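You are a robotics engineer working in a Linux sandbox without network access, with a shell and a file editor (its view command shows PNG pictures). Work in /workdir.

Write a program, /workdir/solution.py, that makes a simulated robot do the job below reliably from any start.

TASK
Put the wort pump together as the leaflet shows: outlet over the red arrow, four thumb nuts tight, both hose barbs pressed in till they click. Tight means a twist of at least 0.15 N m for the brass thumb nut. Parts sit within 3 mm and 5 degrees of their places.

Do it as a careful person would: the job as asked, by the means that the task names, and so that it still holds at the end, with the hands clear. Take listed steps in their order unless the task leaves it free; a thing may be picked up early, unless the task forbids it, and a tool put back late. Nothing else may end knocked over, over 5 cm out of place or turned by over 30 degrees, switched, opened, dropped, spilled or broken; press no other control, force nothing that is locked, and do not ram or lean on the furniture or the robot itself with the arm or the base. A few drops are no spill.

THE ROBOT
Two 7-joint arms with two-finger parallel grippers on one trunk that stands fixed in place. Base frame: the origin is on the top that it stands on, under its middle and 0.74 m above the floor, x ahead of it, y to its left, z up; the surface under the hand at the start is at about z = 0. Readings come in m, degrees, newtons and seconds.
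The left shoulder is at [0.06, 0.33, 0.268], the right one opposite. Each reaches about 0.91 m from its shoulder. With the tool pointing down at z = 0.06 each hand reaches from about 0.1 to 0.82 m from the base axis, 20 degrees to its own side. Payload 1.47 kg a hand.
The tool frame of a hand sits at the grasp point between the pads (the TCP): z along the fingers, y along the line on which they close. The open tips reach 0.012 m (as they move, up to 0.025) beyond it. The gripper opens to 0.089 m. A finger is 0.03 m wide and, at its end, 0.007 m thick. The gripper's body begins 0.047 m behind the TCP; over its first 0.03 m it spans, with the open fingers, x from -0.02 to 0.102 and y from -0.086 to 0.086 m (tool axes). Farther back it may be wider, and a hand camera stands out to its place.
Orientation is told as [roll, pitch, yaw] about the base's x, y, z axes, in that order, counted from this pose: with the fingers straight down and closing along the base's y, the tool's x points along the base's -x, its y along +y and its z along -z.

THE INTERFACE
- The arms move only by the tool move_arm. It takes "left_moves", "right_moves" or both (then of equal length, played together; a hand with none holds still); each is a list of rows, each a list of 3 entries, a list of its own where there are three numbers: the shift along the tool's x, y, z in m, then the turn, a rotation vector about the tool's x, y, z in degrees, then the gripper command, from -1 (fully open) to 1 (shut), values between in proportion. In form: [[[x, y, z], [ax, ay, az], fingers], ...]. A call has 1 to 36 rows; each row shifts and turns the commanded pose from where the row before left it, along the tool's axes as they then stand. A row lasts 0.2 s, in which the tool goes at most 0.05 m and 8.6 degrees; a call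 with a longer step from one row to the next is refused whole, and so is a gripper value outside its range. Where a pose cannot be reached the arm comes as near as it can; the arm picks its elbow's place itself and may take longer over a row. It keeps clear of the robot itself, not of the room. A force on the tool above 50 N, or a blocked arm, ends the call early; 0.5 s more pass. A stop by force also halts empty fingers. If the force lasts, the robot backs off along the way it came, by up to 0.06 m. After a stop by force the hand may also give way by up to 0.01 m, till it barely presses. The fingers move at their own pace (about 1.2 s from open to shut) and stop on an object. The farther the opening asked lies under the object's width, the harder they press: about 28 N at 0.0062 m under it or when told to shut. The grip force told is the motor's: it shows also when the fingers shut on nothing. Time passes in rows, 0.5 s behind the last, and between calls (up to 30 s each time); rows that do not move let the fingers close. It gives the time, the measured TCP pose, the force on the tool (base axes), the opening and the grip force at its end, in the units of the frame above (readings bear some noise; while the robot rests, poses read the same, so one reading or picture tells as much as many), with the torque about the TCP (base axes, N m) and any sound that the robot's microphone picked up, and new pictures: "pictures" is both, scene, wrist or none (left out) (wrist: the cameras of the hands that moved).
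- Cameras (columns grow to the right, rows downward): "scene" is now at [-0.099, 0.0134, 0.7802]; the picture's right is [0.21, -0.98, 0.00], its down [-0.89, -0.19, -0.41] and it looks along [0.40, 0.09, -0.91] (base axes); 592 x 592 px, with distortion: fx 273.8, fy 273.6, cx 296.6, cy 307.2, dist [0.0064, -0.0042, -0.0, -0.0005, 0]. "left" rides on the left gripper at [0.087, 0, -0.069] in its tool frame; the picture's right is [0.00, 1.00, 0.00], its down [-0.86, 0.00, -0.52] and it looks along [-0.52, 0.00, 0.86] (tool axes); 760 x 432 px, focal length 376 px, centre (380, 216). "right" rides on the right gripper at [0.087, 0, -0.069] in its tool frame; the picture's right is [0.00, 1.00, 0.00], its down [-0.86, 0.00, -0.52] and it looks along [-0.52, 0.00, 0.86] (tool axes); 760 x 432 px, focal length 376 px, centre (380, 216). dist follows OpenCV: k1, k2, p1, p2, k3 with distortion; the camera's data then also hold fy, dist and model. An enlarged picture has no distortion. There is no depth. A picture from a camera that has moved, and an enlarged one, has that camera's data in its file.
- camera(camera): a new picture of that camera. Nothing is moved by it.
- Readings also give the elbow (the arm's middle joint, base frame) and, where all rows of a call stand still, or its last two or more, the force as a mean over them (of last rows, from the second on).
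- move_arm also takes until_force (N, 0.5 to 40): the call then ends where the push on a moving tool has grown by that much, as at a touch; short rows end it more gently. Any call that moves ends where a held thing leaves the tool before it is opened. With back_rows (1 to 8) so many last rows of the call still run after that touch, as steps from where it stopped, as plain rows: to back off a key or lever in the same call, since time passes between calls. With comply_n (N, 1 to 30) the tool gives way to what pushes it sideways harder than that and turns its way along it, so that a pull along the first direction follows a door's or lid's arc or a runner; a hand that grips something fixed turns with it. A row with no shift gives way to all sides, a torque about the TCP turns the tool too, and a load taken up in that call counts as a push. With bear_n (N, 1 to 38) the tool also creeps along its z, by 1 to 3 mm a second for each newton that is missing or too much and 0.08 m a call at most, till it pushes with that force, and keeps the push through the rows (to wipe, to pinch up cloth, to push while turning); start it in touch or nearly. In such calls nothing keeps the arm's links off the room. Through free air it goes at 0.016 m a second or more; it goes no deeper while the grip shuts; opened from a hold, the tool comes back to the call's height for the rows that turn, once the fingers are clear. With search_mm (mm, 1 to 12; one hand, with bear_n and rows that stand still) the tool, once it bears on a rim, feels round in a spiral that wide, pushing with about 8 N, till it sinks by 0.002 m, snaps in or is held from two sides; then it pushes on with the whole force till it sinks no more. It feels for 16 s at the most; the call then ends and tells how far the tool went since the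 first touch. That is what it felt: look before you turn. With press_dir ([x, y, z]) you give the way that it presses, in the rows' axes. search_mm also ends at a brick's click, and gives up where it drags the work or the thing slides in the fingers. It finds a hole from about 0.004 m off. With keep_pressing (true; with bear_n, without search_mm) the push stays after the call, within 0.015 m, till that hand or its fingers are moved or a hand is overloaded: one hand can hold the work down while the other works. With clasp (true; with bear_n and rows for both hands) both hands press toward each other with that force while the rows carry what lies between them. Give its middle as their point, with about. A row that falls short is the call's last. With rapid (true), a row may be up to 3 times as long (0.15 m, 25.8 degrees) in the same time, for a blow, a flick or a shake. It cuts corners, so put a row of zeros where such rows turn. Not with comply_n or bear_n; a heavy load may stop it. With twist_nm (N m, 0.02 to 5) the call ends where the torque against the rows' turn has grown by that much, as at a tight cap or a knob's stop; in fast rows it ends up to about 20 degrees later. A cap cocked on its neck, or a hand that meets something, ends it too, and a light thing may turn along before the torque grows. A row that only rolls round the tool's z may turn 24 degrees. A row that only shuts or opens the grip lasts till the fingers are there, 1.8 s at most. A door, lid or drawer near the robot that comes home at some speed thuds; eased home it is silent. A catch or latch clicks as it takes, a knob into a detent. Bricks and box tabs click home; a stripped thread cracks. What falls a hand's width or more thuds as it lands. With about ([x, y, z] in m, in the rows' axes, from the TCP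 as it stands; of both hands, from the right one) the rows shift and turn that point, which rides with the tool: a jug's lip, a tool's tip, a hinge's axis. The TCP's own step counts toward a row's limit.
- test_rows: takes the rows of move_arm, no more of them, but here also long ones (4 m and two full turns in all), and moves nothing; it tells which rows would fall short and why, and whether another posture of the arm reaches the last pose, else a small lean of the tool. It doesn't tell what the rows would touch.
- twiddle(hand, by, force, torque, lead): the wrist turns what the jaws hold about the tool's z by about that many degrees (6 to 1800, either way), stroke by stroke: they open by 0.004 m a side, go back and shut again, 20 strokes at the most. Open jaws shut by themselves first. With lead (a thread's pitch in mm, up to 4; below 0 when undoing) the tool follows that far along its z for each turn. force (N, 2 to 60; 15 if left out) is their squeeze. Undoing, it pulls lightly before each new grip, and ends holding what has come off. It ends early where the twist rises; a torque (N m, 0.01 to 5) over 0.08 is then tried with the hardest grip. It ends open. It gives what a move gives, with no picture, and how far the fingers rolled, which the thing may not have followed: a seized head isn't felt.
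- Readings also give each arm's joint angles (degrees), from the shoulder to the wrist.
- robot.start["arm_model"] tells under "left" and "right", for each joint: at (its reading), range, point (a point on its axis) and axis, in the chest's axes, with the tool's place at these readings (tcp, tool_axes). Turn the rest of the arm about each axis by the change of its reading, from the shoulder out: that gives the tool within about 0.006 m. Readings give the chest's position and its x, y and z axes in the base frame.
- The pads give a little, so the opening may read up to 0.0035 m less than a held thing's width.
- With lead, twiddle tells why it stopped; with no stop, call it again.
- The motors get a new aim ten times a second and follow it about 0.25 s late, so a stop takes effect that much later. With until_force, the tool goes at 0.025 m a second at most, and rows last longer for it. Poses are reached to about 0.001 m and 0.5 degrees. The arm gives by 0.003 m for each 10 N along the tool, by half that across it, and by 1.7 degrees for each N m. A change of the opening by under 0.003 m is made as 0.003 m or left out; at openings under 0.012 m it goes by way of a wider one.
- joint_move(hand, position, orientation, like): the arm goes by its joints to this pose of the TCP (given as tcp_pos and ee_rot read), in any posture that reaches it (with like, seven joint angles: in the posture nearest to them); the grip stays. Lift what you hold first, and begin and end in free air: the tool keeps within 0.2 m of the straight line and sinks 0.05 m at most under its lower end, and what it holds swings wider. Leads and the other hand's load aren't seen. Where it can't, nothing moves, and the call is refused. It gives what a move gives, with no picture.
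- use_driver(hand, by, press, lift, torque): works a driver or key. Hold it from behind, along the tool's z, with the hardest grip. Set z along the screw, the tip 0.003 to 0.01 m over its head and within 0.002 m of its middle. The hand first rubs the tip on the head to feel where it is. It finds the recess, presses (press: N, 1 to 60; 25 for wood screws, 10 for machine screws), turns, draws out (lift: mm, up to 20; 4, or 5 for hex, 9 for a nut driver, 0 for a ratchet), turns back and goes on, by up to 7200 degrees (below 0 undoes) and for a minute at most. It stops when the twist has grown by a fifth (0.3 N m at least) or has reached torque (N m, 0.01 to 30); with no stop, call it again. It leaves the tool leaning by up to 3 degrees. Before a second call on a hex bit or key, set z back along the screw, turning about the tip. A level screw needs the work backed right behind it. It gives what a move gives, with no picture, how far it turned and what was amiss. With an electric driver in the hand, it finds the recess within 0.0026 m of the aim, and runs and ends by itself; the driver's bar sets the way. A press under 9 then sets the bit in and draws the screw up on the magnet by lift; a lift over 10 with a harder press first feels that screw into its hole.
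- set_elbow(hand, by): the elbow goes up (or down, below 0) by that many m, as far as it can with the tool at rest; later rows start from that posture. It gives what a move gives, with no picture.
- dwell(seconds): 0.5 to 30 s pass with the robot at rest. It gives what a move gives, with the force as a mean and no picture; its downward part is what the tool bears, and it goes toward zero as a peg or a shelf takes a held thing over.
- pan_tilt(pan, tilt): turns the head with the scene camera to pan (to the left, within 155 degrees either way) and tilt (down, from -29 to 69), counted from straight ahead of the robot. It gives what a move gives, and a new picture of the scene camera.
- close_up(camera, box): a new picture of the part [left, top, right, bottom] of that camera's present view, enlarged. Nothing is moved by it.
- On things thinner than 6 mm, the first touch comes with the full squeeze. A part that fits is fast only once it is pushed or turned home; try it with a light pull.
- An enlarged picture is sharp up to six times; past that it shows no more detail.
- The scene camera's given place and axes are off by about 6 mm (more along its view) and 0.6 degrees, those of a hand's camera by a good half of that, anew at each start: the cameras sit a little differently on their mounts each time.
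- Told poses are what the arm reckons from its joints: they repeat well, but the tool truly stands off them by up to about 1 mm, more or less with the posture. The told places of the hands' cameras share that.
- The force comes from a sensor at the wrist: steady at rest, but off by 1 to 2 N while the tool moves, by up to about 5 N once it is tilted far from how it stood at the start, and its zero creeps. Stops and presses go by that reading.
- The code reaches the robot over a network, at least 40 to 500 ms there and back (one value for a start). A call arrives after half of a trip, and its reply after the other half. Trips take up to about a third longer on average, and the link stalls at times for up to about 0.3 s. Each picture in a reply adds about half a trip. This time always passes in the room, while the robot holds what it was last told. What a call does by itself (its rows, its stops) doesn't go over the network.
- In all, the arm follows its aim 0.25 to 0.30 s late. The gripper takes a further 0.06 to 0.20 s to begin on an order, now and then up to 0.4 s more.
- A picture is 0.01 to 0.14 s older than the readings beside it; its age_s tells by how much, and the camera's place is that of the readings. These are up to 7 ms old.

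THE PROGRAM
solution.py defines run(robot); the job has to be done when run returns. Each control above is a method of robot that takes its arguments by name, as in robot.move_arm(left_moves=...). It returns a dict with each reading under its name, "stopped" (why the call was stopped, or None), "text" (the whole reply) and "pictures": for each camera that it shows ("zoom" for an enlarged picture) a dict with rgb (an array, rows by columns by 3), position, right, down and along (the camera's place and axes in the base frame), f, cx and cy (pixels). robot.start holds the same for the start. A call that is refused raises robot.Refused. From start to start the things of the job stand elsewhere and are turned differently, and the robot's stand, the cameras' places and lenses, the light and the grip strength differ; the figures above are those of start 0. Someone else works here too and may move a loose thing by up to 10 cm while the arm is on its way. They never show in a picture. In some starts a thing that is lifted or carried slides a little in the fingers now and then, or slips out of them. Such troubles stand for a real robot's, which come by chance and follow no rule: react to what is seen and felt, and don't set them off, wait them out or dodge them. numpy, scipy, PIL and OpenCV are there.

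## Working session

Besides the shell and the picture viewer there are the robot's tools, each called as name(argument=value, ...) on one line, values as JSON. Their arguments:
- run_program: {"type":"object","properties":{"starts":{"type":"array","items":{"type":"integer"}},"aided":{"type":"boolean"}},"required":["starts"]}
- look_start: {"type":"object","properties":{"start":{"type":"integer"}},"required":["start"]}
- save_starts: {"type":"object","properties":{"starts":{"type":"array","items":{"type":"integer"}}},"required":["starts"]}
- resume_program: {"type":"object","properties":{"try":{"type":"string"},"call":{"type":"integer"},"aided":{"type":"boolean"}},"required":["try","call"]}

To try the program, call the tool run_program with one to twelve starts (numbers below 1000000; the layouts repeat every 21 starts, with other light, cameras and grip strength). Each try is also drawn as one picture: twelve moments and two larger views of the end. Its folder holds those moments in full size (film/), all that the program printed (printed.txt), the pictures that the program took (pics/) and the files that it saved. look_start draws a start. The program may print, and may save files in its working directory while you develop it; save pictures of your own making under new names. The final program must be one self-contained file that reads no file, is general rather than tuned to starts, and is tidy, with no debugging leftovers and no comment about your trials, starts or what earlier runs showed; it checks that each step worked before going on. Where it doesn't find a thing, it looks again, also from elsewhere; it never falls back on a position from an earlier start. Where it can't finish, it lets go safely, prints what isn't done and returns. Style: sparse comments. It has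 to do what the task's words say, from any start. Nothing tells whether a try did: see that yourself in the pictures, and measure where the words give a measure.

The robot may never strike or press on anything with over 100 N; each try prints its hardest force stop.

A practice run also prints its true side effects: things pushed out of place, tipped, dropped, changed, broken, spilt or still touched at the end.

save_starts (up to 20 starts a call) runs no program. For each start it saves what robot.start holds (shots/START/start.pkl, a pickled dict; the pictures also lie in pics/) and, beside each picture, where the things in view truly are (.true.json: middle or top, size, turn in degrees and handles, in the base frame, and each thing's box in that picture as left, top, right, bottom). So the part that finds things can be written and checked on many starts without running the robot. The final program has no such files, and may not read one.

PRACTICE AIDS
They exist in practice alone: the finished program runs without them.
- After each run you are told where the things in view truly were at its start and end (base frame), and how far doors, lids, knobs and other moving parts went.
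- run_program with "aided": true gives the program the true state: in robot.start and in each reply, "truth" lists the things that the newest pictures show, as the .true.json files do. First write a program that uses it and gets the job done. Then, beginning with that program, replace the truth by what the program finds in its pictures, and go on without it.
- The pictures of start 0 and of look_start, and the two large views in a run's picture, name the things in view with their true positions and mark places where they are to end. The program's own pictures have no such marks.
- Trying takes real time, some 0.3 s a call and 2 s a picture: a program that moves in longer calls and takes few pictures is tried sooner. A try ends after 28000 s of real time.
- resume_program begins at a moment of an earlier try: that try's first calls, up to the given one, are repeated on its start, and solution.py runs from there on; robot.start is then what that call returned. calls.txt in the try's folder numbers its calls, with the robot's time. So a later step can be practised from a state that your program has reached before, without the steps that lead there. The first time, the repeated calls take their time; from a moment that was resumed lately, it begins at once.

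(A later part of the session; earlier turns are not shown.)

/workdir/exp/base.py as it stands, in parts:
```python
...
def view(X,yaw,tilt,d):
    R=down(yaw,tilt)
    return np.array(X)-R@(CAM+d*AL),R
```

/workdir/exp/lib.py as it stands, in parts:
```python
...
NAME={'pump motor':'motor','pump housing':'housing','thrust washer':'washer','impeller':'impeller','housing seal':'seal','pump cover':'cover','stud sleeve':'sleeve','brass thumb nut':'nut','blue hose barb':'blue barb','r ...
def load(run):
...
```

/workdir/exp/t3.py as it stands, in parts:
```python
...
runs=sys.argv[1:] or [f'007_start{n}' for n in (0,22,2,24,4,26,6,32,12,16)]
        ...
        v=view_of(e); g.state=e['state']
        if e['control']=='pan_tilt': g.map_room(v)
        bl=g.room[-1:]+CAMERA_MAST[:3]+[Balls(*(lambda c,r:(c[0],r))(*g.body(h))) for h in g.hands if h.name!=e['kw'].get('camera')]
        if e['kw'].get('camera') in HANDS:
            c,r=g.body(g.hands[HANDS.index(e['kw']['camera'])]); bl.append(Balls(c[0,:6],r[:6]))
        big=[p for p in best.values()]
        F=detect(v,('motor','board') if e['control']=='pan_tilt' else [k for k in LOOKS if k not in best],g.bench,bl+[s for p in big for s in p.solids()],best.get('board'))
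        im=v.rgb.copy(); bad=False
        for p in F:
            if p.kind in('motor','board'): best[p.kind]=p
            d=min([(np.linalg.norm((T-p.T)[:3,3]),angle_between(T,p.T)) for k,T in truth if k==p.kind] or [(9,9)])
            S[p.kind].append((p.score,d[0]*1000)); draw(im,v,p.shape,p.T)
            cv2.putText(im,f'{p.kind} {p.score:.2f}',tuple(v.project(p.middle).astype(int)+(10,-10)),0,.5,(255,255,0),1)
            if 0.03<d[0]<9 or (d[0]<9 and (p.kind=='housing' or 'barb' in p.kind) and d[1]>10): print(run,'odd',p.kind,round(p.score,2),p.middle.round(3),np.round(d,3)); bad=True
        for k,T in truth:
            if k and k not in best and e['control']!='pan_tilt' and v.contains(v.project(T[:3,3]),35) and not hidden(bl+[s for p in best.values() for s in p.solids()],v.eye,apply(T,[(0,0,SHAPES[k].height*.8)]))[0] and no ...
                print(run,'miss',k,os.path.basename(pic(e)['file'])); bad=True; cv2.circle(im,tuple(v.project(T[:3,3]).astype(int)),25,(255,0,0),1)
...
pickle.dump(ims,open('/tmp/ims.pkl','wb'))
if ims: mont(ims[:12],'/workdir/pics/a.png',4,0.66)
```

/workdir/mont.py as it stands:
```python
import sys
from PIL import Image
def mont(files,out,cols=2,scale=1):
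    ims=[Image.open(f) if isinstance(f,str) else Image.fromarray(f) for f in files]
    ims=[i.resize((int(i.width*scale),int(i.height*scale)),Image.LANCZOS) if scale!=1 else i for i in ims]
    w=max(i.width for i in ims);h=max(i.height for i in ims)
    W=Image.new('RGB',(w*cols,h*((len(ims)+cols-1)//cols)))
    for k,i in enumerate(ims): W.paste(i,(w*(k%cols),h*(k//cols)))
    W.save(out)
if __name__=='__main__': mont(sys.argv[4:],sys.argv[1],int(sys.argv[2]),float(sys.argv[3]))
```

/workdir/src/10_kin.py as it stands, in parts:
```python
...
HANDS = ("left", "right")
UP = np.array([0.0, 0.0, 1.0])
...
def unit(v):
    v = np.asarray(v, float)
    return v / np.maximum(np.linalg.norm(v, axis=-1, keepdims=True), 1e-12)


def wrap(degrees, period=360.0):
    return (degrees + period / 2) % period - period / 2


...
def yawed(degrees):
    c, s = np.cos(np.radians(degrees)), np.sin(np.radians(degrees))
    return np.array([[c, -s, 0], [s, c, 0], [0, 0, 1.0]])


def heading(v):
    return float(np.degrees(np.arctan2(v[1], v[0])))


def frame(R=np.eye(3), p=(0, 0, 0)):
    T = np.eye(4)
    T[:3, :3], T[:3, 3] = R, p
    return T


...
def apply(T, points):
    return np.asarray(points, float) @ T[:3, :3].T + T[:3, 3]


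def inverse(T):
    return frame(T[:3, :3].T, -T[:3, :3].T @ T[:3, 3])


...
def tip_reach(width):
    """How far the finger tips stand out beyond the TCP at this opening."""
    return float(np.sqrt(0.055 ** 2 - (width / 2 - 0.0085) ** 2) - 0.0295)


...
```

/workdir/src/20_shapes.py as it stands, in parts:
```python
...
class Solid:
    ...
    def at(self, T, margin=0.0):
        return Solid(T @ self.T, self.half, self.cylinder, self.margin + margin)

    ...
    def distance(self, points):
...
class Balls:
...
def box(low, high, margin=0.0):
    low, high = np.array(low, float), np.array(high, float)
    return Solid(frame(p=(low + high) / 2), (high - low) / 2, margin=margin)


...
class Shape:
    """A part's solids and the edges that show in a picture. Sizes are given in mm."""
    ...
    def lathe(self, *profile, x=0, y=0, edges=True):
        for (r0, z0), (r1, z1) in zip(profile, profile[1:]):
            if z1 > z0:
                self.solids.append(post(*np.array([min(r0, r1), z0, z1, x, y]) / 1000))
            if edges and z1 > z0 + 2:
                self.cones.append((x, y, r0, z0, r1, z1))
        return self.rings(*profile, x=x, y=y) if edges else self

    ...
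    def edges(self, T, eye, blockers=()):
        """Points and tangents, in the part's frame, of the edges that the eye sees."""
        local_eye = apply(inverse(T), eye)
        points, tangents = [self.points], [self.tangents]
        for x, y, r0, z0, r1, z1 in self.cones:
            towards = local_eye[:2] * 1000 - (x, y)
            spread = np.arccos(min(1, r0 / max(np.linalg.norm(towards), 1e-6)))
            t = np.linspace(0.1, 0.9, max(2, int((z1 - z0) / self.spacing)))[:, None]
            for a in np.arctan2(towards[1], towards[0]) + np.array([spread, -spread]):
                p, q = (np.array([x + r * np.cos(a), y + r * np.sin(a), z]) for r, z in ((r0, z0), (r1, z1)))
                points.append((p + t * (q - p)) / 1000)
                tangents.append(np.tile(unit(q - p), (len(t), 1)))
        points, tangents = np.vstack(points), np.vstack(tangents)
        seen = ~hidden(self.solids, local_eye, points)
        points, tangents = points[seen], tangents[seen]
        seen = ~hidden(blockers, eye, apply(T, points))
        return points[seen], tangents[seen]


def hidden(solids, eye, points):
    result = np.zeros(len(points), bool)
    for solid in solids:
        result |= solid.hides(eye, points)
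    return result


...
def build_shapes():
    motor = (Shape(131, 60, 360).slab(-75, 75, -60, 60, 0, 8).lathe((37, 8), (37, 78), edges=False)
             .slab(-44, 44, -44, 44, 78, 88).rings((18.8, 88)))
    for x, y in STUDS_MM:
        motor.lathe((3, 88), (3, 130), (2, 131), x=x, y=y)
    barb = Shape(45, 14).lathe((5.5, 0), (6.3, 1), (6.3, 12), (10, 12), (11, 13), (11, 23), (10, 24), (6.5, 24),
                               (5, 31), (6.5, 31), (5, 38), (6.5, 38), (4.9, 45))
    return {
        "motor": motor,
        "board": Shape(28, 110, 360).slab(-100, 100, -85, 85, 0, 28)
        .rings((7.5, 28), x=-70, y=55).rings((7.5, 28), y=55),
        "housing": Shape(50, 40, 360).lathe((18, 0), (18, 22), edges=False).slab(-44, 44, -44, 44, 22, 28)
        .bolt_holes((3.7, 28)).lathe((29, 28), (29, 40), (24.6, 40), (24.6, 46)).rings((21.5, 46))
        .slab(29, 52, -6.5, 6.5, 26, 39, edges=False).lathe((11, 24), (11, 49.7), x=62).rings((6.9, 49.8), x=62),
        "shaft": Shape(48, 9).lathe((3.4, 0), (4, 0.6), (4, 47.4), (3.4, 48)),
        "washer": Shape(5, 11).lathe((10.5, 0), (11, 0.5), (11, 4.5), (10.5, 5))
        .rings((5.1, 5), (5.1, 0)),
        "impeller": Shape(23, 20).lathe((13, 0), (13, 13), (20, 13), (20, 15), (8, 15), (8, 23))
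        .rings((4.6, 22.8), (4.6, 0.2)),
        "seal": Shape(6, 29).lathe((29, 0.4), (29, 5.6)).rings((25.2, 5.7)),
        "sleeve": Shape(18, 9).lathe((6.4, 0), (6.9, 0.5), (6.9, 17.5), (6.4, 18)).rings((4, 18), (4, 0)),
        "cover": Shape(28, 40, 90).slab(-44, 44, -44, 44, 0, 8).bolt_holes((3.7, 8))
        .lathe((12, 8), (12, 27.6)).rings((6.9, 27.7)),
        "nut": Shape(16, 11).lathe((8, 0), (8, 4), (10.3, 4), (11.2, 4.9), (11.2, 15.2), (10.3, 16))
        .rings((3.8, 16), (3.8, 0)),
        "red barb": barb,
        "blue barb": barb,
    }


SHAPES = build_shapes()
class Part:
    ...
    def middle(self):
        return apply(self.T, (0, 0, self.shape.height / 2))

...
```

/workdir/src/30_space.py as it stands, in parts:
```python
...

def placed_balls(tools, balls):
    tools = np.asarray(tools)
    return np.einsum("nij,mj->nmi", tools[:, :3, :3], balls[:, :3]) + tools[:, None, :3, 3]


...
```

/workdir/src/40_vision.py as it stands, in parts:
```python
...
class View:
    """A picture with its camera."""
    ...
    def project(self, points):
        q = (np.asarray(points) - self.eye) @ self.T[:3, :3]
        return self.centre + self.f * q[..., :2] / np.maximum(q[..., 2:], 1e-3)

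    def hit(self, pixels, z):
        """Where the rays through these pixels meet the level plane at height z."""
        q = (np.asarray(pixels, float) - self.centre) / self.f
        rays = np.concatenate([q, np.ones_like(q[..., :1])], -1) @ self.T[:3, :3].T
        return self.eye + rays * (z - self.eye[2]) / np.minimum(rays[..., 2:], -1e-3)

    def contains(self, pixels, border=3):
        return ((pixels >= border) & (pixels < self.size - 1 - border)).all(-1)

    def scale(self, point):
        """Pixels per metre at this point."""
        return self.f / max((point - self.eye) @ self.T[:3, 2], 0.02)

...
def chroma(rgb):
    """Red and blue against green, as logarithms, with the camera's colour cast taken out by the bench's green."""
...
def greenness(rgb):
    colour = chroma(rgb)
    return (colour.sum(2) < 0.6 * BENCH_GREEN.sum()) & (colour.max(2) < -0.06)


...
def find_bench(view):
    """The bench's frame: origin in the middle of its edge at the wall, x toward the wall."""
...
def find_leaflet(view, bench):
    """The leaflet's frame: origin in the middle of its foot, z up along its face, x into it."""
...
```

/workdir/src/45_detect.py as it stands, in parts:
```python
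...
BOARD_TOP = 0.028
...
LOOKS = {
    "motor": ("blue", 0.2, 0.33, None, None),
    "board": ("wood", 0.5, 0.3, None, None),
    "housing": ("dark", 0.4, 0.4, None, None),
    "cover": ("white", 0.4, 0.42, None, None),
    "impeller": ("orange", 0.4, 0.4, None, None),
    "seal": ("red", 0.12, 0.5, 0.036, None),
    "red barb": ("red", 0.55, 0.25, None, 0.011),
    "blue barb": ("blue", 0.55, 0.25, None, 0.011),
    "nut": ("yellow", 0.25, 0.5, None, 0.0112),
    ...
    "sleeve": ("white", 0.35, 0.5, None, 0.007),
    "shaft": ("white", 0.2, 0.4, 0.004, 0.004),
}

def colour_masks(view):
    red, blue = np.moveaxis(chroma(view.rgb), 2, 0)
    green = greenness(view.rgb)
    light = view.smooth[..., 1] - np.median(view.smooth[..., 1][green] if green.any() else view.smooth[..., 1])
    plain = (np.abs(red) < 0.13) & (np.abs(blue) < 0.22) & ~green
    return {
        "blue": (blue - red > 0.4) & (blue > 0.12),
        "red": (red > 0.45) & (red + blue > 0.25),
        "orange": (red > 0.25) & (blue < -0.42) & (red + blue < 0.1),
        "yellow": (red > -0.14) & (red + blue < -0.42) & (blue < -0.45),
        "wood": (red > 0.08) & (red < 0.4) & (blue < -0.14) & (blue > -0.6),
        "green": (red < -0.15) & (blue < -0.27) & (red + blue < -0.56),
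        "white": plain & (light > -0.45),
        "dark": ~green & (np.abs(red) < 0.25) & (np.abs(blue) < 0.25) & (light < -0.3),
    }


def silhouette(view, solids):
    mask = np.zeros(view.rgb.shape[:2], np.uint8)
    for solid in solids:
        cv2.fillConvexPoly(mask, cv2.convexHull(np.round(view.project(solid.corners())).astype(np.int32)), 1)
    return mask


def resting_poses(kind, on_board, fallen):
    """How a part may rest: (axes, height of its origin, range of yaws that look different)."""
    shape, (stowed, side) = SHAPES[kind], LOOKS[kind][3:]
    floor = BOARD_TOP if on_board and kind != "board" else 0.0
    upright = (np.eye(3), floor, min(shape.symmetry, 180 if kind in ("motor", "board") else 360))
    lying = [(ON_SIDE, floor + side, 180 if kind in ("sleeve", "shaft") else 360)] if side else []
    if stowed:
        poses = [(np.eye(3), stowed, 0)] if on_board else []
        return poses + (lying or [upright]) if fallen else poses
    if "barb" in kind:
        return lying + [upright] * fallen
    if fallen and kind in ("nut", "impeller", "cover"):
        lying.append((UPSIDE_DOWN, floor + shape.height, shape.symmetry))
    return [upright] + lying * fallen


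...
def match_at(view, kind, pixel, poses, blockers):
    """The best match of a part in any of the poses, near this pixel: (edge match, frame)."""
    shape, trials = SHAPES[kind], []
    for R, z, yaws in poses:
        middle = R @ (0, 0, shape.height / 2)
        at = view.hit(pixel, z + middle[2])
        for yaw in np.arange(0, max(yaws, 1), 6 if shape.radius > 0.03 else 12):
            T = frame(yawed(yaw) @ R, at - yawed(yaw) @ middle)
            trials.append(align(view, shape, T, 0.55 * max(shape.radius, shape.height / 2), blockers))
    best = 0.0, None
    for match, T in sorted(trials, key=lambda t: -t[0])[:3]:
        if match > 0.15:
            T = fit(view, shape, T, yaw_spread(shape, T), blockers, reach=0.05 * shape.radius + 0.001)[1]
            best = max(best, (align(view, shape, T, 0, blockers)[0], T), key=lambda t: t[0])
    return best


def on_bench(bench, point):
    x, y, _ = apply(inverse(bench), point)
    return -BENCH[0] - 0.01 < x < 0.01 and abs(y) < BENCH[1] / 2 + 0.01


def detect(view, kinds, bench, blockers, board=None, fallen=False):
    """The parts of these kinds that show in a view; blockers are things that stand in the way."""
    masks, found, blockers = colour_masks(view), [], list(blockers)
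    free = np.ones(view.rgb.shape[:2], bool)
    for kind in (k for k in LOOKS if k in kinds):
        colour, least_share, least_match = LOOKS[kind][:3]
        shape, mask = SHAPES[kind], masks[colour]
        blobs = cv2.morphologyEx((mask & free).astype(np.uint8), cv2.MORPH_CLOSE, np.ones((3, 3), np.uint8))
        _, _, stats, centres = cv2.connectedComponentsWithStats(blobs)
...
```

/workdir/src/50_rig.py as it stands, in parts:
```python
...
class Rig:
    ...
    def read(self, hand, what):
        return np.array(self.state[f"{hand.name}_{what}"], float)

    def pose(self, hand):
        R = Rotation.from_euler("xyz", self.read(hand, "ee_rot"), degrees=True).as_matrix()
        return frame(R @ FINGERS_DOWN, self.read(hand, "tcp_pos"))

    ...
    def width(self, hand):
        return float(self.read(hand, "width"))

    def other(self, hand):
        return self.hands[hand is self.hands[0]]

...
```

View /workdir/pics/a.png

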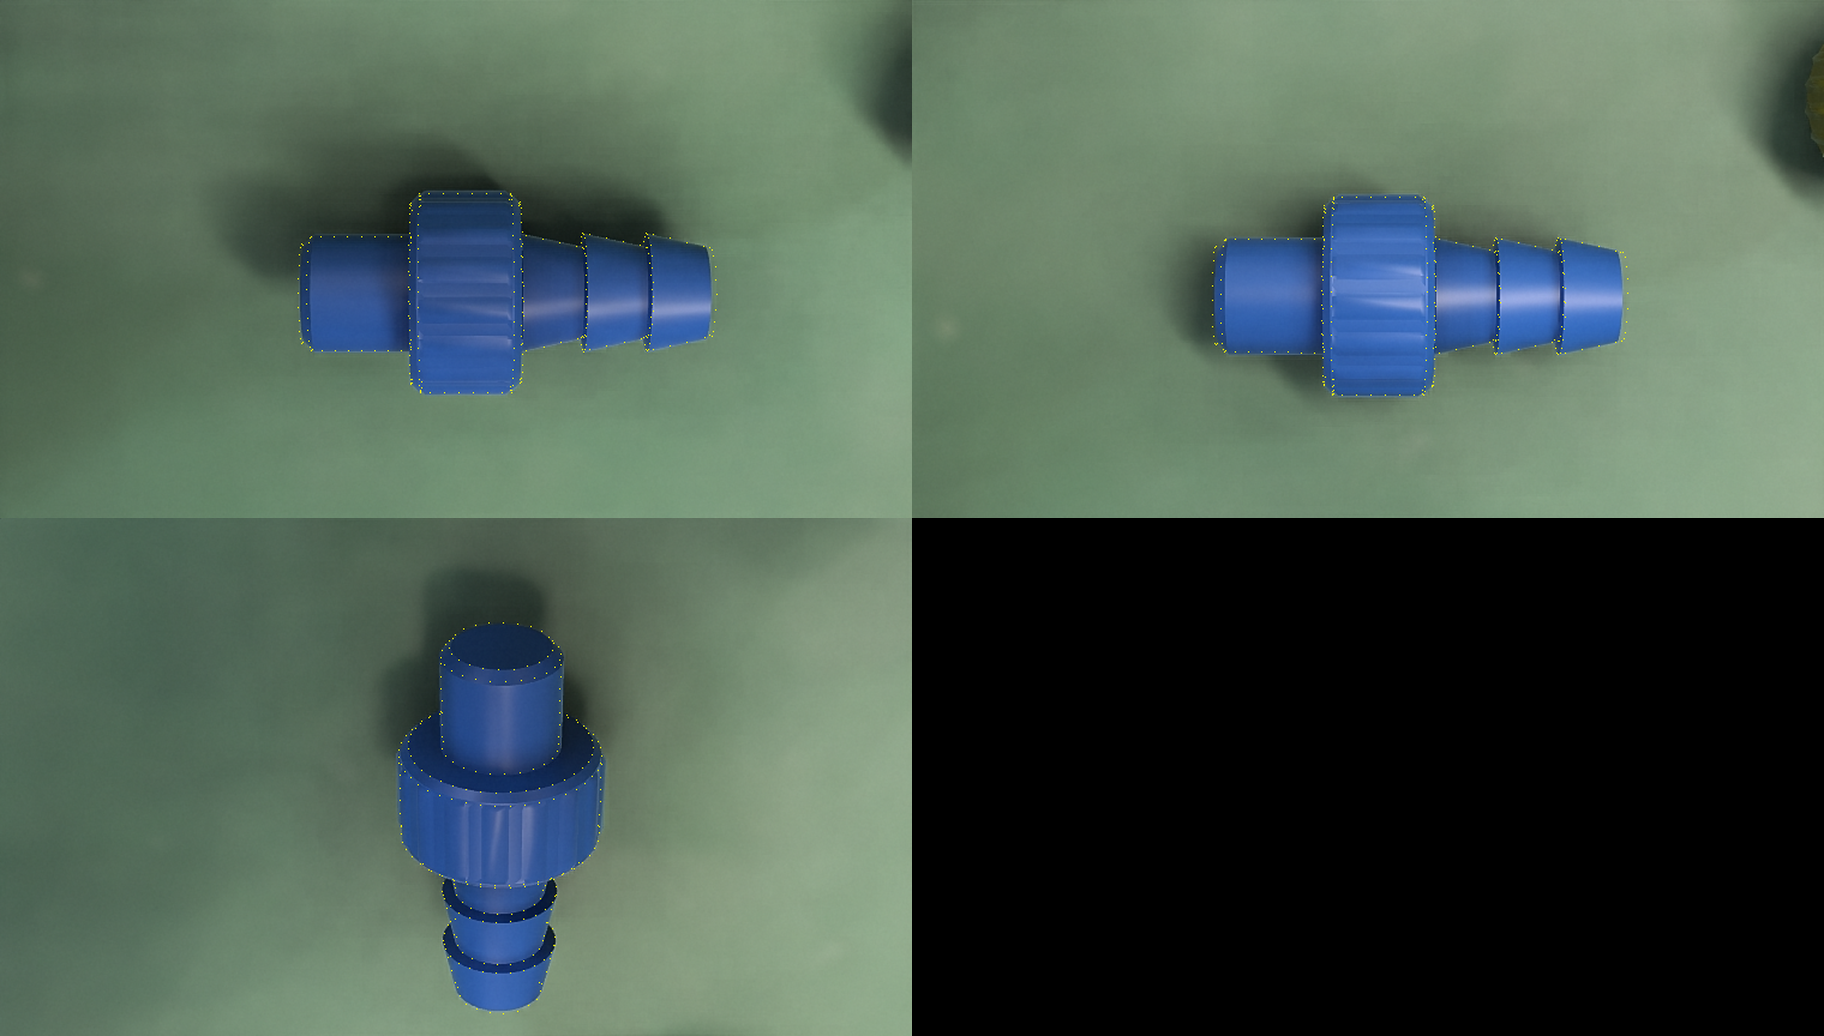

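```bash
cd /workdir && python - <<'E'
s=open('src/20_shapes.py').read()
s=s.replace('''        seen = ~hidden(self.solids, local_eye, points)
''','''        seen = ~hidden(self.solids, local_eye, points) & (np.abs((unit(points - local_eye) * tangents).sum(1)) < 0.93)
''')
s=s.replace("Shape(45, 14).lathe((5.5, 0), (6.3, 1), (6.3, 12), (10, 12)","Shape(45, 14).lathe((5.3, 0), (6.45, 1.1), (6.45, 12), (10, 12)")
open('src/20_shapes.py','w').write(s)
s=open('src/30_space.py').read()
s=s.replace('''def placed_balls(''','''def finger_solids(tool, width):
    h, tip = width / 2, tip_reach(width)
    solids = []
    for s in (1, -1):
        for thick, z0, z1 in ((0.008, tip - 0.02, tip), (0.019, tip - 0.07, tip - 0.016)):
            y0, y1 = sorted((s * (h + 0.001), s * (h + thick)))
            solids.append(box((-0.015, y0, z0), (0.015, y1, z1), 0.0008).at(tool))
    return solids


def placed_balls(''')
open('src/30_space.py','w').write(s)
s=open('src/45_detect.py').read()
a=s.index('def colour_masks'); b=s.index('def silhouette')
s=s[:a]+'''def colour_masks(view):
    """For each colour, masks of the pixels that have it, the strictest first."""
    red, blue = np.moveaxis(chroma(view.rgb), 2, 0)
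    green = greenness(view.rgb)
    light = view.smooth[..., 1] - np.median(view.smooth[..., 1][green] if green.any() else view.smooth[..., 1])
    plain = (np.abs(red) < 0.13) & (np.abs(blue) < 0.22) & ~green
    yellow = (red > -0.14) & (red + blue < -0.42) & (blue < -0.45)
    glare = (view.rgb[..., :2].min(2) > 215) & (blue < red - 0.02)
    depth = cv2.GaussianBlur(red + blue, (0, 0), 1.2)
    window = 2 * int(np.clip(0.008 * view.scale(view.hit(view.size / 2, 0)), 3, 60)) + 1
    usual = cv2.medianBlur(np.clip(128 + 128 * depth[::4, ::4], 0, 255).astype(np.uint8), window) / 128 - 1
    return {
        "blue": [(blue - red > 0.4) & (blue > 0.12)],
        "red": [(red > 0.45) & (red + blue > 0.25)],
        "orange": [(red > r) & (blue < b) & (red + blue < 0.15) for r, b in ((0.25, -0.42), (0.12, -0.22))],
        "yellow": [yellow, yellow | glare | (red > -0.05) & (red + blue < -0.25)],
        "wood": [(red > 0.06) & (red < 0.4) & (blue < -0.12) & (blue > -0.6)],
        "green": [green & (depth < cv2.resize(usual, tuple(view.size)) - 0.08)],
        "white": [plain & (light > -0.45), plain & (light > 0.1)],
        "dark": [~green & (np.abs(red) < 0.25) & (np.abs(blue) < 0.25) & (light < -0.3)],
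    }


'''+s[b:]
a=s.index('def detect')
s=s[:a]+'''def share_in_view(view, part, blockers):
    points = apply(part.T, part.shape.edges(part.T, view.eye)[0])
    return float(np.mean(view.contains(view.project(points)) & ~hidden(blockers, view.eye, points)))


def detect(view, kinds, bench, blockers, board=None, fallen=False):
    """The parts of these kinds that show in a view; blockers are things that stand in the way."""
    masks, found, blockers = colour_masks(view), [], list(blockers)
    free = np.ones(view.rgb.shape[:2], bool)
    for kind, mask in [(k, m) for k in LOOKS if k in kinds for m in masks[LOOKS[k][0]]]:
        shape, (least_share, least_match) = SHAPES[kind], LOOKS[kind][1:3]
        blobs = cv2.morphologyEx((mask & free).astype(np.uint8), cv2.MORPH_CLOSE, np.ones((3, 3), np.uint8))
        _, _, stats, centres = cv2.connectedComponentsWithStats(blobs)
        for i in 1 + np.argsort(-stats[1:, 4])[:60]:
            spot = view.hit(centres[i], 0.035)
            size = stats[i, 4] / (view.scale(spot) * shape.radius) ** 2
            if (not 0.15 < size < 16 or not free[tuple(centres[i, ::-1].astype(int))] or not on_bench(bench, spot)
                    or hidden(blockers, view.eye, spot[None])[0]):
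                continue
            on_board = board is not None and board.solids()[0].distance(spot * (1, 1, 0)) < 0.001
            match, T = match_at(view, kind, centres[i], resting_poses(kind, on_board, fallen), blockers)
            if match < least_match:
                continue
            part = Part(kind, T)
            shown = share_in_view(view, part, blockers)
            inside = silhouette(view, part.solids())
            k = 2 * int(0.25 * shape.radius * view.scale(spot)) + 3
            around = cv2.dilate(inside, np.ones((k, k), np.uint8)) > cv2.dilate(inside, np.ones((3, 3), np.uint8))
            inside = inside > 0
            share, spill = mask[inside].mean(), (mask & free)[around].sum() / max(around.sum(), 1)
            if share < least_share * shown or spill > 0.6 * share or free[inside].mean() < 0.6 or shown < 0.5:
                continue
            part.score = match * shown
            found.append(part)
            if kind == "board":
                board = part
            else:
                free &= ~inside
            if kind in ("motor", "board"):
                blockers += part.solids()
    return found
'''
s=s.replace('"red barb": ("red", 0.55, 0.25','"red barb": ("red", 0.6, 0.2').replace('"blue barb": ("blue", 0.55, 0.25','"blue barb": ("blue", 0.6, 0.2').replace('"shaft": ("white", 0.2, 0.4','"shaft": ("white", 0.15, 0.35').replace('"motor": ("blue", 0.2, 0.33','"motor": ("blue", 0.2, 0.28')
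open('src/45_detect.py','w').write(s)
s=open('exp/t3.py').read()
s=s.replace("bl.append(Balls(c[0,:6],r[:6]))","bl.append(Balls(c[0,:6],r[:6])); h=g.hands[HANDS.index(e['kw']['camera'])]; bl+=finger_solids(g.pose(h),g.width(h))")
s=s.replace("d=min([(np.linalg.norm((T-p.T)[:3,3]),","d=min([(np.linalg.norm(Part(k,T).middle-p.middle),").replace("(p.kind=='housing' or 'barb' in p.kind)","(p.kind=='housing')").replace("np.linalg.norm((T-p.T)[:3,3])<.03","np.linalg.norm(Part(k,T).middle-p.middle)<.03").replace("v.contains(v.project(T[:3,3]),35)","v.contains(v.project(Part(k,T).middle),35)").replace("apply(T,[(0,0,SHAPES[k].height*.8)])","Part(k,T).middle[None]+(0,0,.004)")
open('exp/t3.py','w').write(s)
E
(python exp/t3.py 007_start{0,22,2,24,4} > /tmp/o1; cp pics/a.png pics/b.png) & sleep 30; python exp/t3.py 007_start{26,6,32,12,16} > /tmp/o2; wait; cat /tmp/o1 /tmp/o2
```

```text
007_start0 odd impeller 0.45 [ 0.167 -0.009  0.039] [  0.451 127.   ]
007_start0 miss housing 012_left.png
007_start0 ['board', 'motor'] 15
007_start22 odd impeller 0.4 [0.183 0.006 0.039] [  0.375 160.   ]
007_start22 miss housing 012_left.png
007_start22 miss blue barb 015_left.png
007_start22 ['board', 'motor'] 16
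007_start2 odd blue barb 0.17 [0.36  0.145 0.011] [  0.181 100.441]
007_start2 odd blue barb 0.16 [0.299 0.256 0.011] [  0.187 174.587]
007_start2 odd blue barb 0.18 [0.353 0.163 0.011] [ 0.174 89.847]
007_start2 odd impeller 0.26 [ 0.606 -0.118  0.012] [ 0.482 36.   ]
007_start2 miss nut 020_right.png
007_start2 miss nut 020_right.png
007_start2 miss red barb 020_right.png
007_start2 ['board', 'motor'] 17
007_start24 odd nut 0.31 [ 0.381 -0.443  0.036] [ 0.147 83.   ]
007_start24 odd blue barb 0.17 [0.29  0.019 0.011] [ 0.374 38.881]
007_start24 ['board', 'motor'] 16
007_start4 odd blue barb 0.16 [0.216 0.125 0.011] [ 0.159 69.191]
007_start4 odd blue barb 0.14 [0.296 0.198 0.011] [ 0.267 26.559]
007_start4 odd blue barb 0.21 [0.123 0.226 0.011] [  0.223 163.803]
007_start4 odd nut 0.53 [ 0.082 -0.131  0.036] [ 0.223 69.   ]
007_start4 miss nut 015_left.png
007_start4 ['motor', 'board'] 18
board 5 [0.75 0.75 0.76 0.83 0.88]
housing 19 [0.32 0.42 0.6  0.66 0.73]
sleeve 68 [0.4  0.66 0.73 0.84 0.94]
motor 5 [0.36 0.37 0.4  0.49 0.66]
nut 65 [0.31 0.66 0.87 0.9  0.96]
impeller 21 [0.26 0.36 0.61 0.69 0.76]
red barb 16 [0.13 0.24 0.33 0.39 0.66]
blue barb 23 [0.14 0.15 0.18 0.34 0.71]
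washer 39 [0.67 0.73 0.79 0.83 0.87]
shaft 14 [0.25 0.26 0.32 0.36 0.73]
cover 9 [0.33 0.44 0.7  0.79 0.84]
seal 23 [0.4  0.42 0.59 0.78 0.9 ]
007_start26 odd housing 0.33 [ 0.401 -0.012  0.025] [1.5000e-02 9.0254e+01]
007_start26 odd blue barb 0.22 [ 0.189 -0.004  0.011] [  0.549 143.58 ]
007_start26 miss motor 010_zoom.png
007_start26 miss motor 016_left.png
007_start26 ['board', 'motor'] 15
007_start6 odd impeller 0.26 [ 0.175 -0.311  0.011] [  0.365 139.   ]
007_start6 miss nut 006_zoom.png
007_start6 odd blue barb 0.22 [0.212 0.239 0.011] [  0.175 113.934]
007_start6 odd impeller 0.41 [ 0.15  -0.045  0.039] [  0.15 139.  ]
007_start6 odd nut 0.42 [ 0.106 -0.137  0.036] [ 0.144 42.   ]
007_start6 odd nut 0.47 [ 0.064 -0.099  0.036] [ 0.128 42.   ]
007_start6 ['board', 'motor'] 18
007_start32 odd impeller 0.31 [ 0.146 -0.087  0.039] [  0.36 134.  ]
007_start32 odd nut 0.4 [0.239 0.052 0.008] [ 0.134 98.   ]
007_start32 ['motor', 'board'] 17
007_start12 odd impeller 0.44 [ 0.131 -0.08   0.039] [  0.602 173.   ]
007_start12 miss seal 009_zoom.png
007_start12 miss housing 011_left.png
007_start12 ['board', 'motor'] 17
007_start16 odd red barb 0.16 [0.388 0.127 0.011] [  0.143 108.676]
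007_start16 ['board', 'motor'] 13
board 5 [0.8  0.8  0.8  0.82 0.85]
cover 12 [0.48 0.55 0.69 0.72 0.85]
nut 67 [0.4  0.52 0.85 0.88 0.95]
sleeve 74 [0.46 0.65 0.8  0.88 0.94]
housing 18 [0.33 0.38 0.48 0.67 0.76]
seal 20 [0.34 0.38 0.74 0.83 0.89]
blue barb 20 [0.22 0.22 0.38 0.46 0.63]
washer 37 [0.49 0.55 0.79 0.83 0.87]
shaft 17 [0.27 0.29 0.31 0.37 0.68]
impeller 18 [0.26 0.26 0.42 0.62 0.75]
motor 5 [0.28 0.3  0.36 0.36 0.68]
red barb 17 [0.12 0.13 0.22 0.34 0.59]
```

View /workdir/pics/a.png

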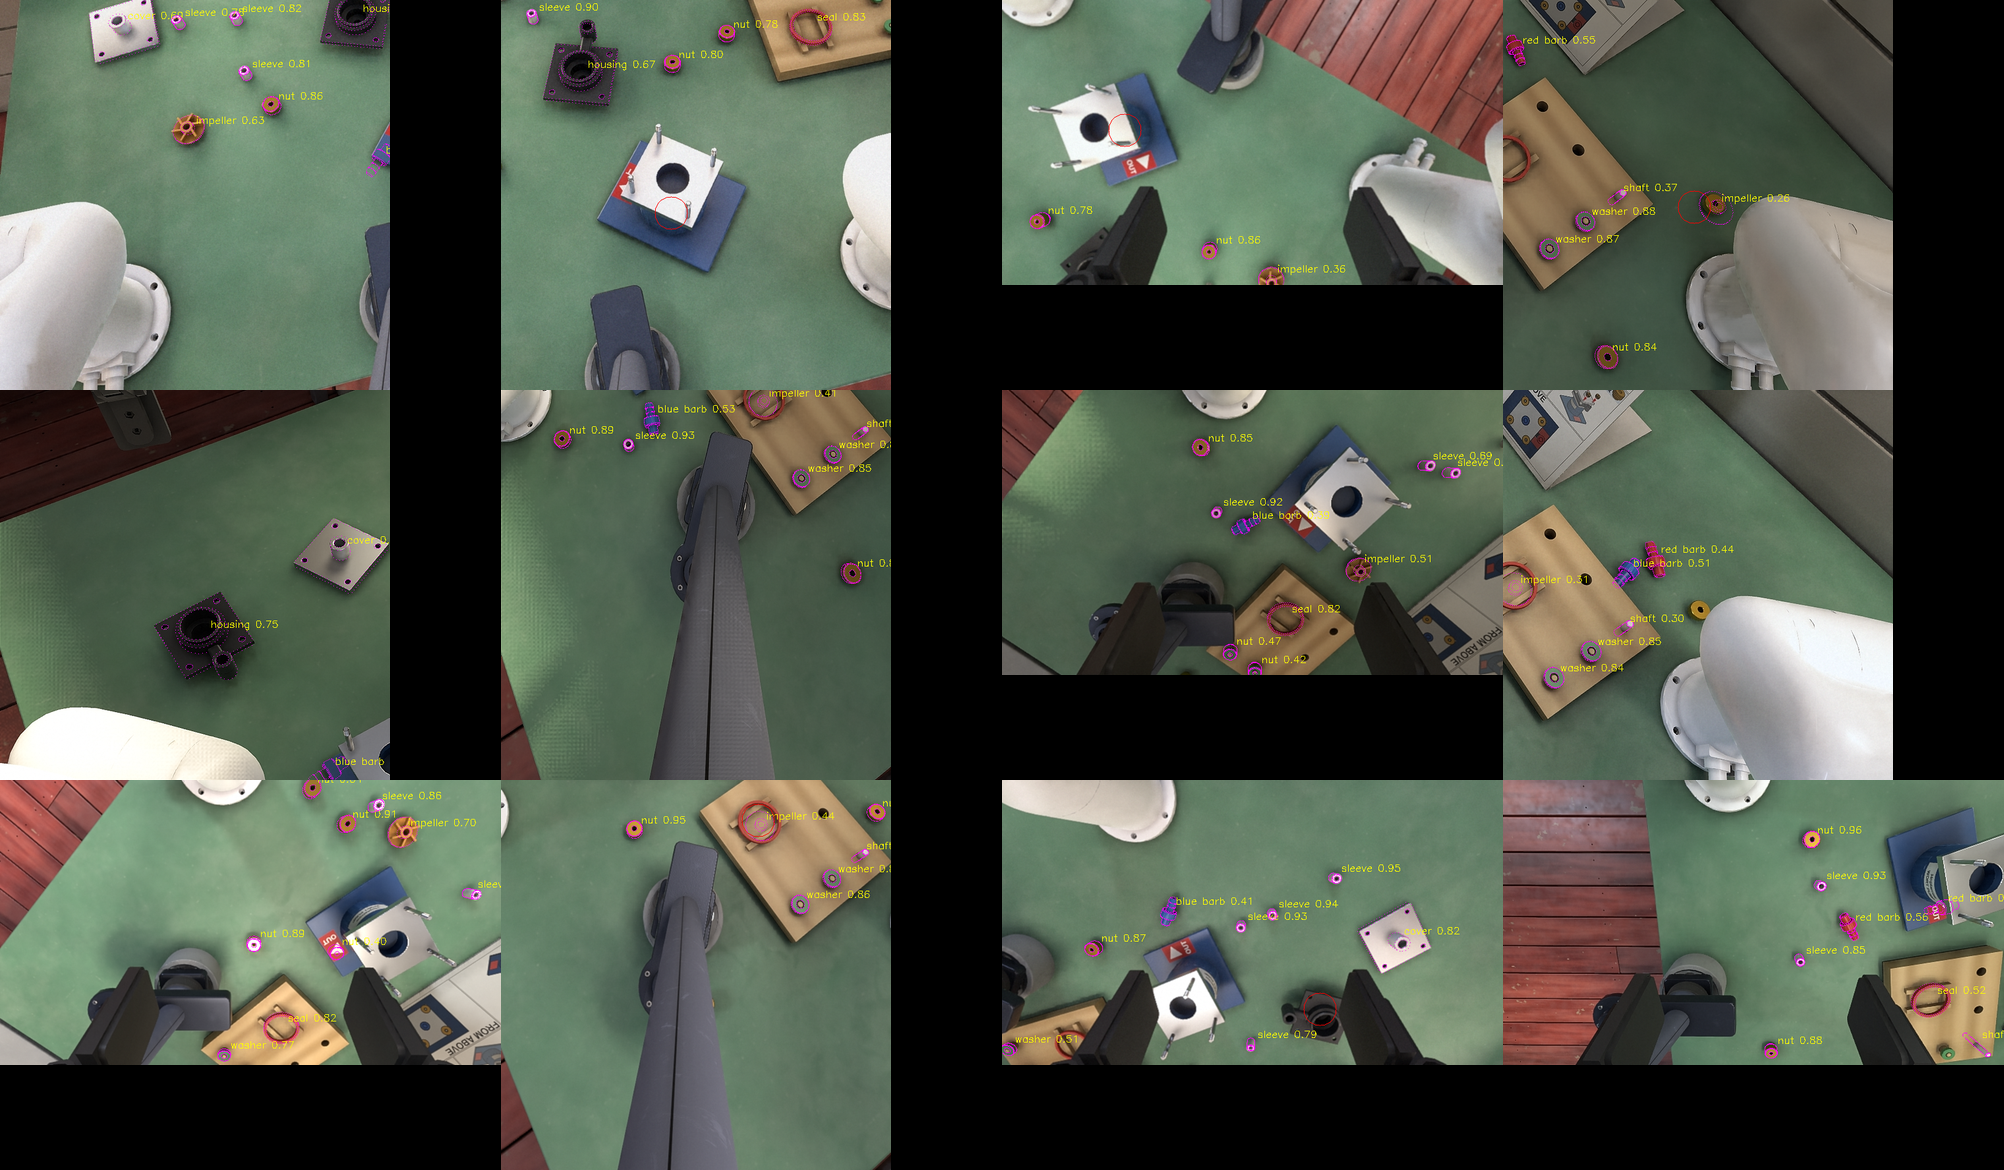

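```bash
cd /workdir && python - <<'E'
s=open('src/45_detect.py').read()
a=s.index('def share_in_view')
s=s[:a]+'''def share_in_view(view, part, blockers):
    points = apply(part.T, part.shape.edges(part.T, view.eye, part.shape.sunk(part.T))[0])
    return float(np.mean(view.contains(view.project(points)) & ~hidden(blockers, view.eye, points)))


def grown(mask, pixels):
    return cv2.dilate(mask.astype(np.uint8), np.ones((2 * int(pixels) + 1,) * 2, np.uint8)) > 0


def blobs_of(view, mask, radius):
    """The middles of the patches in a mask that could be a part of this radius."""
    mask = cv2.morphologyEx(mask.astype(np.uint8), cv2.MORPH_CLOSE, np.ones((3, 3), np.uint8))
    _, _, stats, centres = cv2.connectedComponentsWithStats(mask)
    return [centres[i] for i in 1 + np.argsort(-stats[1:, 4])[:60]
            if 0.15 < stats[i, 4] / (view.scale(view.hit(centres[i], 0.02)) * radius) ** 2 < 16]


def detect(view, kinds, bench, blockers, known=(), fallen=False):
    """The parts of these kinds that show in a view, the best matches first."""
    masks, candidates = colour_masks(view), []
    board = next((p for p in known if p.kind == "board"), None)
    taken = silhouette(view, [s for p in known if p is not board for s in p.solids()])
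    free = ~grown(taken, 0.003 * view.scale(view.hit(view.size / 2, 0)))
    blockers = list(blockers) + [s for p in known for s in p.solids()]
    for kind, mask in [(k, m & free) for k in kinds for m in masks[LOOKS[k][0]]]:
        shape, (least_share, least_match) = SHAPES[kind], LOOKS[kind][1:3]
        for pixel in blobs_of(view, mask, shape.radius):
            spot = view.hit(pixel, 0.035)
            done = any(p.kind == kind and inside[tuple(pixel[::-1].astype(int))] for p, inside in candidates)
            if done or not on_bench(bench, spot) or hidden(blockers, view.eye, spot[None])[0]:
                continue
            on_board = board is not None and board.solids()[0].distance(spot * (1, 1, 0)) < 0.001
            match, T = match_at(view, kind, pixel, resting_poses(kind, on_board, fallen), blockers)
            if match < least_match:
                continue
            part = Part(kind, T)
            shown, inside = share_in_view(view, part, blockers), silhouette(view, part.solids()) > 0
            around = grown(inside, 0.25 * shape.radius * view.scale(spot) + 2) & ~grown(inside, 1)
            if shown < 0.5 or not around.any() or not inside.any():
                continue
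            if mask[inside].mean() > max(least_share * shown, 1.7 * mask[around].mean()):
                part.score = match * shown
                candidates.append((part, inside))
    found, taken = [], np.zeros_like(free)
    for part, inside in sorted(candidates, key=lambda c: -c[0].score):
        if not any((inside & other).sum() > 0.5 * min(inside.sum(), other.sum()) for _, other in found):
            found.append((part, inside))
    return [part for part, _ in found]
'''
s=s.replace("    found, taken = [], np.zeros_like(free)\n","    found = []\n")
s=s.replace("part.shape.edges(part.T, view.eye, part.shape.sunk(part.T))[0]","part.shape.edges(part.T, view.eye)[0]")
s=s.replace('''    if "barb" in kind:
        return lying''','''    if on_board and not fallen:
        return []
    if "barb" in kind:
        return lying''')
s=s.replace('''    floor = BOARD_TOP if on_board and kind != "board" else 0.0''','''    floor = BOARD_TOP if on_board else 0.0''')
s=s.replace("or shown < 0.5","").replace("if shown < 0.5 or not","if shown < 0.45 or not")
open('src/45_detect.py','w').write(s)
s=open('exp/t3.py').read()
a=s.index("        big=[p"); b=s.index("        im=v.rgb.copy()")
s=s[:a]+'''        if e['control']=='pan_tilt':
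            F=detect(v,('motor',),g.bench,bl)[:1]+detect(v,('board',),g.bench,bl)[:1]
            for p in F: 
                T=[T for k,T in truth if k==p.kind]
                if T: print('   motor',round(p.score,2),(p.T-T[0])[:2,3].round(3),round(wrap(heading(p.T[:,0])-heading(T[0][:,0]),180),1))
        else: F=detect(v,[k for k in LOOKS if k not in('motor','board')],g.bench,bl,list(best.values()))
'''+s[b:]
s=s.replace("'/workdir/pics/a.png'","'/workdir/pics/t3_%s.png'%runs[0]")
open('exp/t3.py','w').write(s)
E
(python exp/t3.py 007_start{0,22,2,24,4} > /tmp/o1) & python exp/t3.py 007_start{26,6,32,12,16} > /tmp/o2; wait; cat /tmp/o1 /tmp/o2
```

```text
007_start0 miss motor 005_zoom.png
007_start0 odd blue barb 0.27 [0.275 0.22  0.011] [ 0.386 53.508]
007_start0 miss motor 008_zoom.png
007_start0 miss motor 012_left.png
007_start0 miss housing 012_left.png
007_start0 ['board'] 15
007_start22 miss motor 006_zoom.png
007_start22 miss motor 009_zoom.png
007_start22 miss motor 012_left.png
007_start22 miss housing 012_left.png
007_start22 miss motor 015_left.png
007_start22 miss blue barb 015_left.png
007_start22 odd blue barb 0.24 [0.289 0.207 0.011] [1.31000e-01 1.77987e+02]
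007_start22 ['board'] 16
007_start2 miss motor 006_zoom.png
007_start2 miss motor 009_zoom.png
007_start2 miss motor 012_left.png
007_start2 miss motor 015_left.png
007_start2 miss nut 020_right.png
007_start2 miss red barb 020_right.png
007_start2 ['board'] 17
007_start24 miss motor 005_zoom.png
007_start24 miss motor 008_zoom.png
007_start24 odd blue barb 0.26 [0.361 0.057 0.011] [  0.418 124.134]
007_start24 miss motor 017_right.png
007_start24 odd blue barb 0.41 [0.302 0.011 0.011] [  0.367 148.09 ]
007_start24 ['board'] 17
   motor 0.49 [0.005 0.002] 0.8
007_start4 odd sleeve 0.35 [0.129 0.182 0.009] [  0.296 126.   ]
007_start4 miss nut 015_left.png
007_start4 ['motor', 'board'] 15
board 5 [0.75 0.75 0.76 0.83 0.88]
sleeve 69 [0.35 0.52 0.73 0.83 0.94]
housing 19 [0.32 0.42 0.6  0.66 0.73]
nut 64 [0.55 0.79 0.88 0.9  0.96]
washer 40 [0.48 0.71 0.79 0.83 0.87]
seal 25 [0.4  0.42 0.58 0.74 0.9 ]
blue barb 21 [0.15 0.24 0.33 0.41 0.72]
red barb 15 [0.13 0.25 0.35 0.4  0.66]
shaft 14 [0.25 0.26 0.32 0.36 0.73]
cover 9 [0.33 0.44 0.7  0.79 0.84]
impeller 18 [0.36 0.44 0.64 0.7  0.77]
motor 1 [0.49 0.49 0.49 0.49 0.49]
007_start26 odd housing 0.33 [ 0.401 -0.012  0.025] [1.5000e-02 9.0254e+01]
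007_start26 odd blue barb 0.22 [ 0.189 -0.004  0.011] [  0.549 143.58 ]
007_start26 miss motor 010_zoom.png
007_start26 miss motor 016_left.png
007_start26 odd blue barb 0.23 [ 0.164 -0.065  0.011] [  0.498 168.718]
007_start26 miss motor 020_right.png
007_start26 miss motor 022_right.png
007_start26 ['board'] 15
007_start6 odd blue barb 0.22 [0.212 0.239 0.011] [  0.175 113.934]
007_start6 miss motor 008_zoom.png
007_start6 miss motor 011_left.png
007_start6 miss motor 014_left.png
007_start6 odd blue barb 0.24 [0.235 0.247 0.011] [ 0.197 53.365]
007_start6 odd red barb 0.24 [0.16  0.121 0.011] [ 0.209 83.152]
007_start6 miss motor 021_right.png
007_start6 ['board'] 16
   motor 0.5 [-0.001 -0.006] -0.1
007_start32 ['motor', 'board'] 15
007_start12 odd nut 0.29 [0.727 0.083 0.008] [  0.506 125.   ]
007_start12 odd nut 0.3 [0.727 0.083 0.008] [  0.507 125.   ]
007_start12 odd blue barb 0.29 [0.315 0.119 0.011] [  0.162 130.94 ]
007_start12 miss motor 008_zoom.png
007_start12 miss motor 011_left.png
007_start12 miss housing 011_left.png
007_start12 miss motor 014_left.png
007_start12 ['board'] 16
007_start16 miss motor 006_zoom.png
007_start16 miss motor 009_zoom.png
007_start16 miss motor 012_left.png
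007_start16 miss motor 015_left.png
007_start16 ['board'] 15
board 5 [0.8  0.8  0.8  0.82 0.85]
sleeve 74 [0.46 0.65 0.8  0.88 0.94]
cover 12 [0.48 0.55 0.69 0.72 0.85]
nut 67 [0.29 0.61 0.85 0.88 0.95]
housing 18 [0.33 0.38 0.48 0.67 0.76]
seal 23 [0.34 0.38 0.56 0.82 0.89]
washer 38 [0.39 0.51 0.78 0.82 0.87]
blue barb 23 [0.22 0.22 0.31 0.44 0.63]
shaft 17 [0.27 0.29 0.31 0.37 0.68]
impeller 14 [0.25 0.32 0.6  0.65 0.75]
red barb 15 [0.12 0.13 0.25 0.39 0.59]
motor 1 [0.5 0.5 0.5 0.5 0.5]
```

```bash
cd /workdir && python - <<'E'
s=open('src/45_detect.py').read()
s=s.replace('''        at = view.hit(pixel, z + middle[2])
''','''        at = view.hit(pixel, z + (0.01 if kind == "motor" else middle[2])) * (1, 1, 0) + UP * (z + middle[2])
''').replace("0.55 * max(shape.radius, shape.height / 2), blockers","0.9 * max(shape.radius, shape.height / 2), blockers")
open('src/45_detect.py','w').write(s)
E
(python exp/t3.py 007_start{0,22,2,24,4} > /tmp/o1) & python exp/t3.py 007_start{26,6,32,12,16} > /tmp/o2; wait; grep -h -E "motor |odd|miss" /tmp/o1 /tmp/o2; cat > /tmp/x.py <<'E'
exec(open('/workdir/exp/lib.py').read())
import pickle
for n in range(20):
    T=json.load(open(glob.glob(f'/workdir/shots/{n}/pics/*scene.true.json')[0]))
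    T=T if isinstance(T,list) else T.get('things',T)
    s=pickle.load(open(f'/workdir/shots/{n}/start.pkl','rb')); v=View(s['pictures']['scene']); B=find_bench(v); Lf=find_leaflet(v,B); L=frame(yawed(heading(Lf[:3,1])-90),Lf[:3,3])
    out=[]
    for t in T:
        p=apply(inverse(L),t['centre']); w=apply(inverse(B),t['centre'])
        if p[0]>-0.06 and abs(p[1])<0.32 and t['name'] in NAME: out.append((NAME[t['name']],(p[:2]*1000).round().tolist(),round(w[0]*1000)))
    print(n,out)
E
python /tmp/x.py
```

```text
   motor 0.48 [-0.006  0.001] -0.1
007_start0 miss housing 012_left.png
007_start22 miss motor 006_zoom.png
007_start22 miss motor 009_zoom.png
007_start22 miss motor 012_left.png
007_start22 miss housing 012_left.png
007_start22 miss motor 015_left.png
007_start22 miss blue barb 015_left.png
007_start22 odd blue barb 0.24 [0.289 0.207 0.011] [1.31000e-01 1.77987e+02]
   motor 0.59 [0.01  0.008] -0.6
007_start2 miss nut 020_right.png
007_start2 miss red barb 020_right.png
007_start24 miss motor 005_zoom.png
007_start24 miss motor 008_zoom.png
007_start24 odd nut 0.5 [0.123 0.074 0.008] [ 0.352 94.   ]
007_start24 odd blue barb 0.27 [0.362 0.057 0.011] [  0.418 117.133]
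007_start24 miss motor 017_right.png
007_start24 miss impeller 017_right.png
007_start24 odd blue barb 0.41 [0.302 0.011 0.011] [  0.367 148.09 ]
   motor 0.48 [0.006 0.002] 0.8
007_start4 miss blue barb 010_zoom.png
007_start4 odd sleeve 0.35 [0.129 0.182 0.009] [  0.295 126.   ]
007_start4 miss nut 015_left.png
motor 3 [0.48 0.48 0.48 0.48 0.58]
   motor 0.52 [ 0.01  -0.004] 0.2
007_start26 odd housing 0.33 [ 0.401 -0.012  0.025] [1.5000e-02 9.0254e+01]
007_start26 odd cover 0.26 [0.586 0.1   0.014] [ 0.256 95.336]
   motor 0.57 [ 0.005 -0.008] 0.5
   motor 0.5 [-0.001 -0.006] -0.2
   motor 0.52 [0.001 0.002] 1.0
007_start12 odd nut 0.29 [0.727 0.083 0.008] [  0.506 125.   ]
007_start12 odd nut 0.3 [0.727 0.083 0.008] [  0.507 125.   ]
007_start12 miss housing 011_left.png
   motor 0.57 [ 0.002 -0.001] -0.5
motor 5 [0.5  0.51 0.52 0.52 0.57]
0 [('sleeve', [-57.0, 146.0], -262), ('blue barb', [-42.0, -259.0], -247)]
1 [('nut', [10.0, -281.0], -220)]
2 [('nut', [18.0, -266.0], -194)]
3 [('nut', [65.0, -240.0], -163)]
4 [('cover', [-5.0, 296.0], -245)]
5 [('sleeve', [-47.0, 122.0], -286)]
6 []
7 [('nut', [-59.0, -1.0], -299), ('nut', [-20.0, -256.0], -260)]
8 []
9 [('blue barb', [-26.0, -234.0], -262)]
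10 []
11 []
12 [('impeller', [80.0, 262.0], -154)]
13 [('blue barb', [-59.0, -313.0], -274)]
14 []
15 []
16 []
17 [('sleeve', [-43.0, 137.0], -263)]
18 [('nut', [-57.0, -116.0], -272)]
19 [('blue barb', [-37.0, -146.0], -267)]
```

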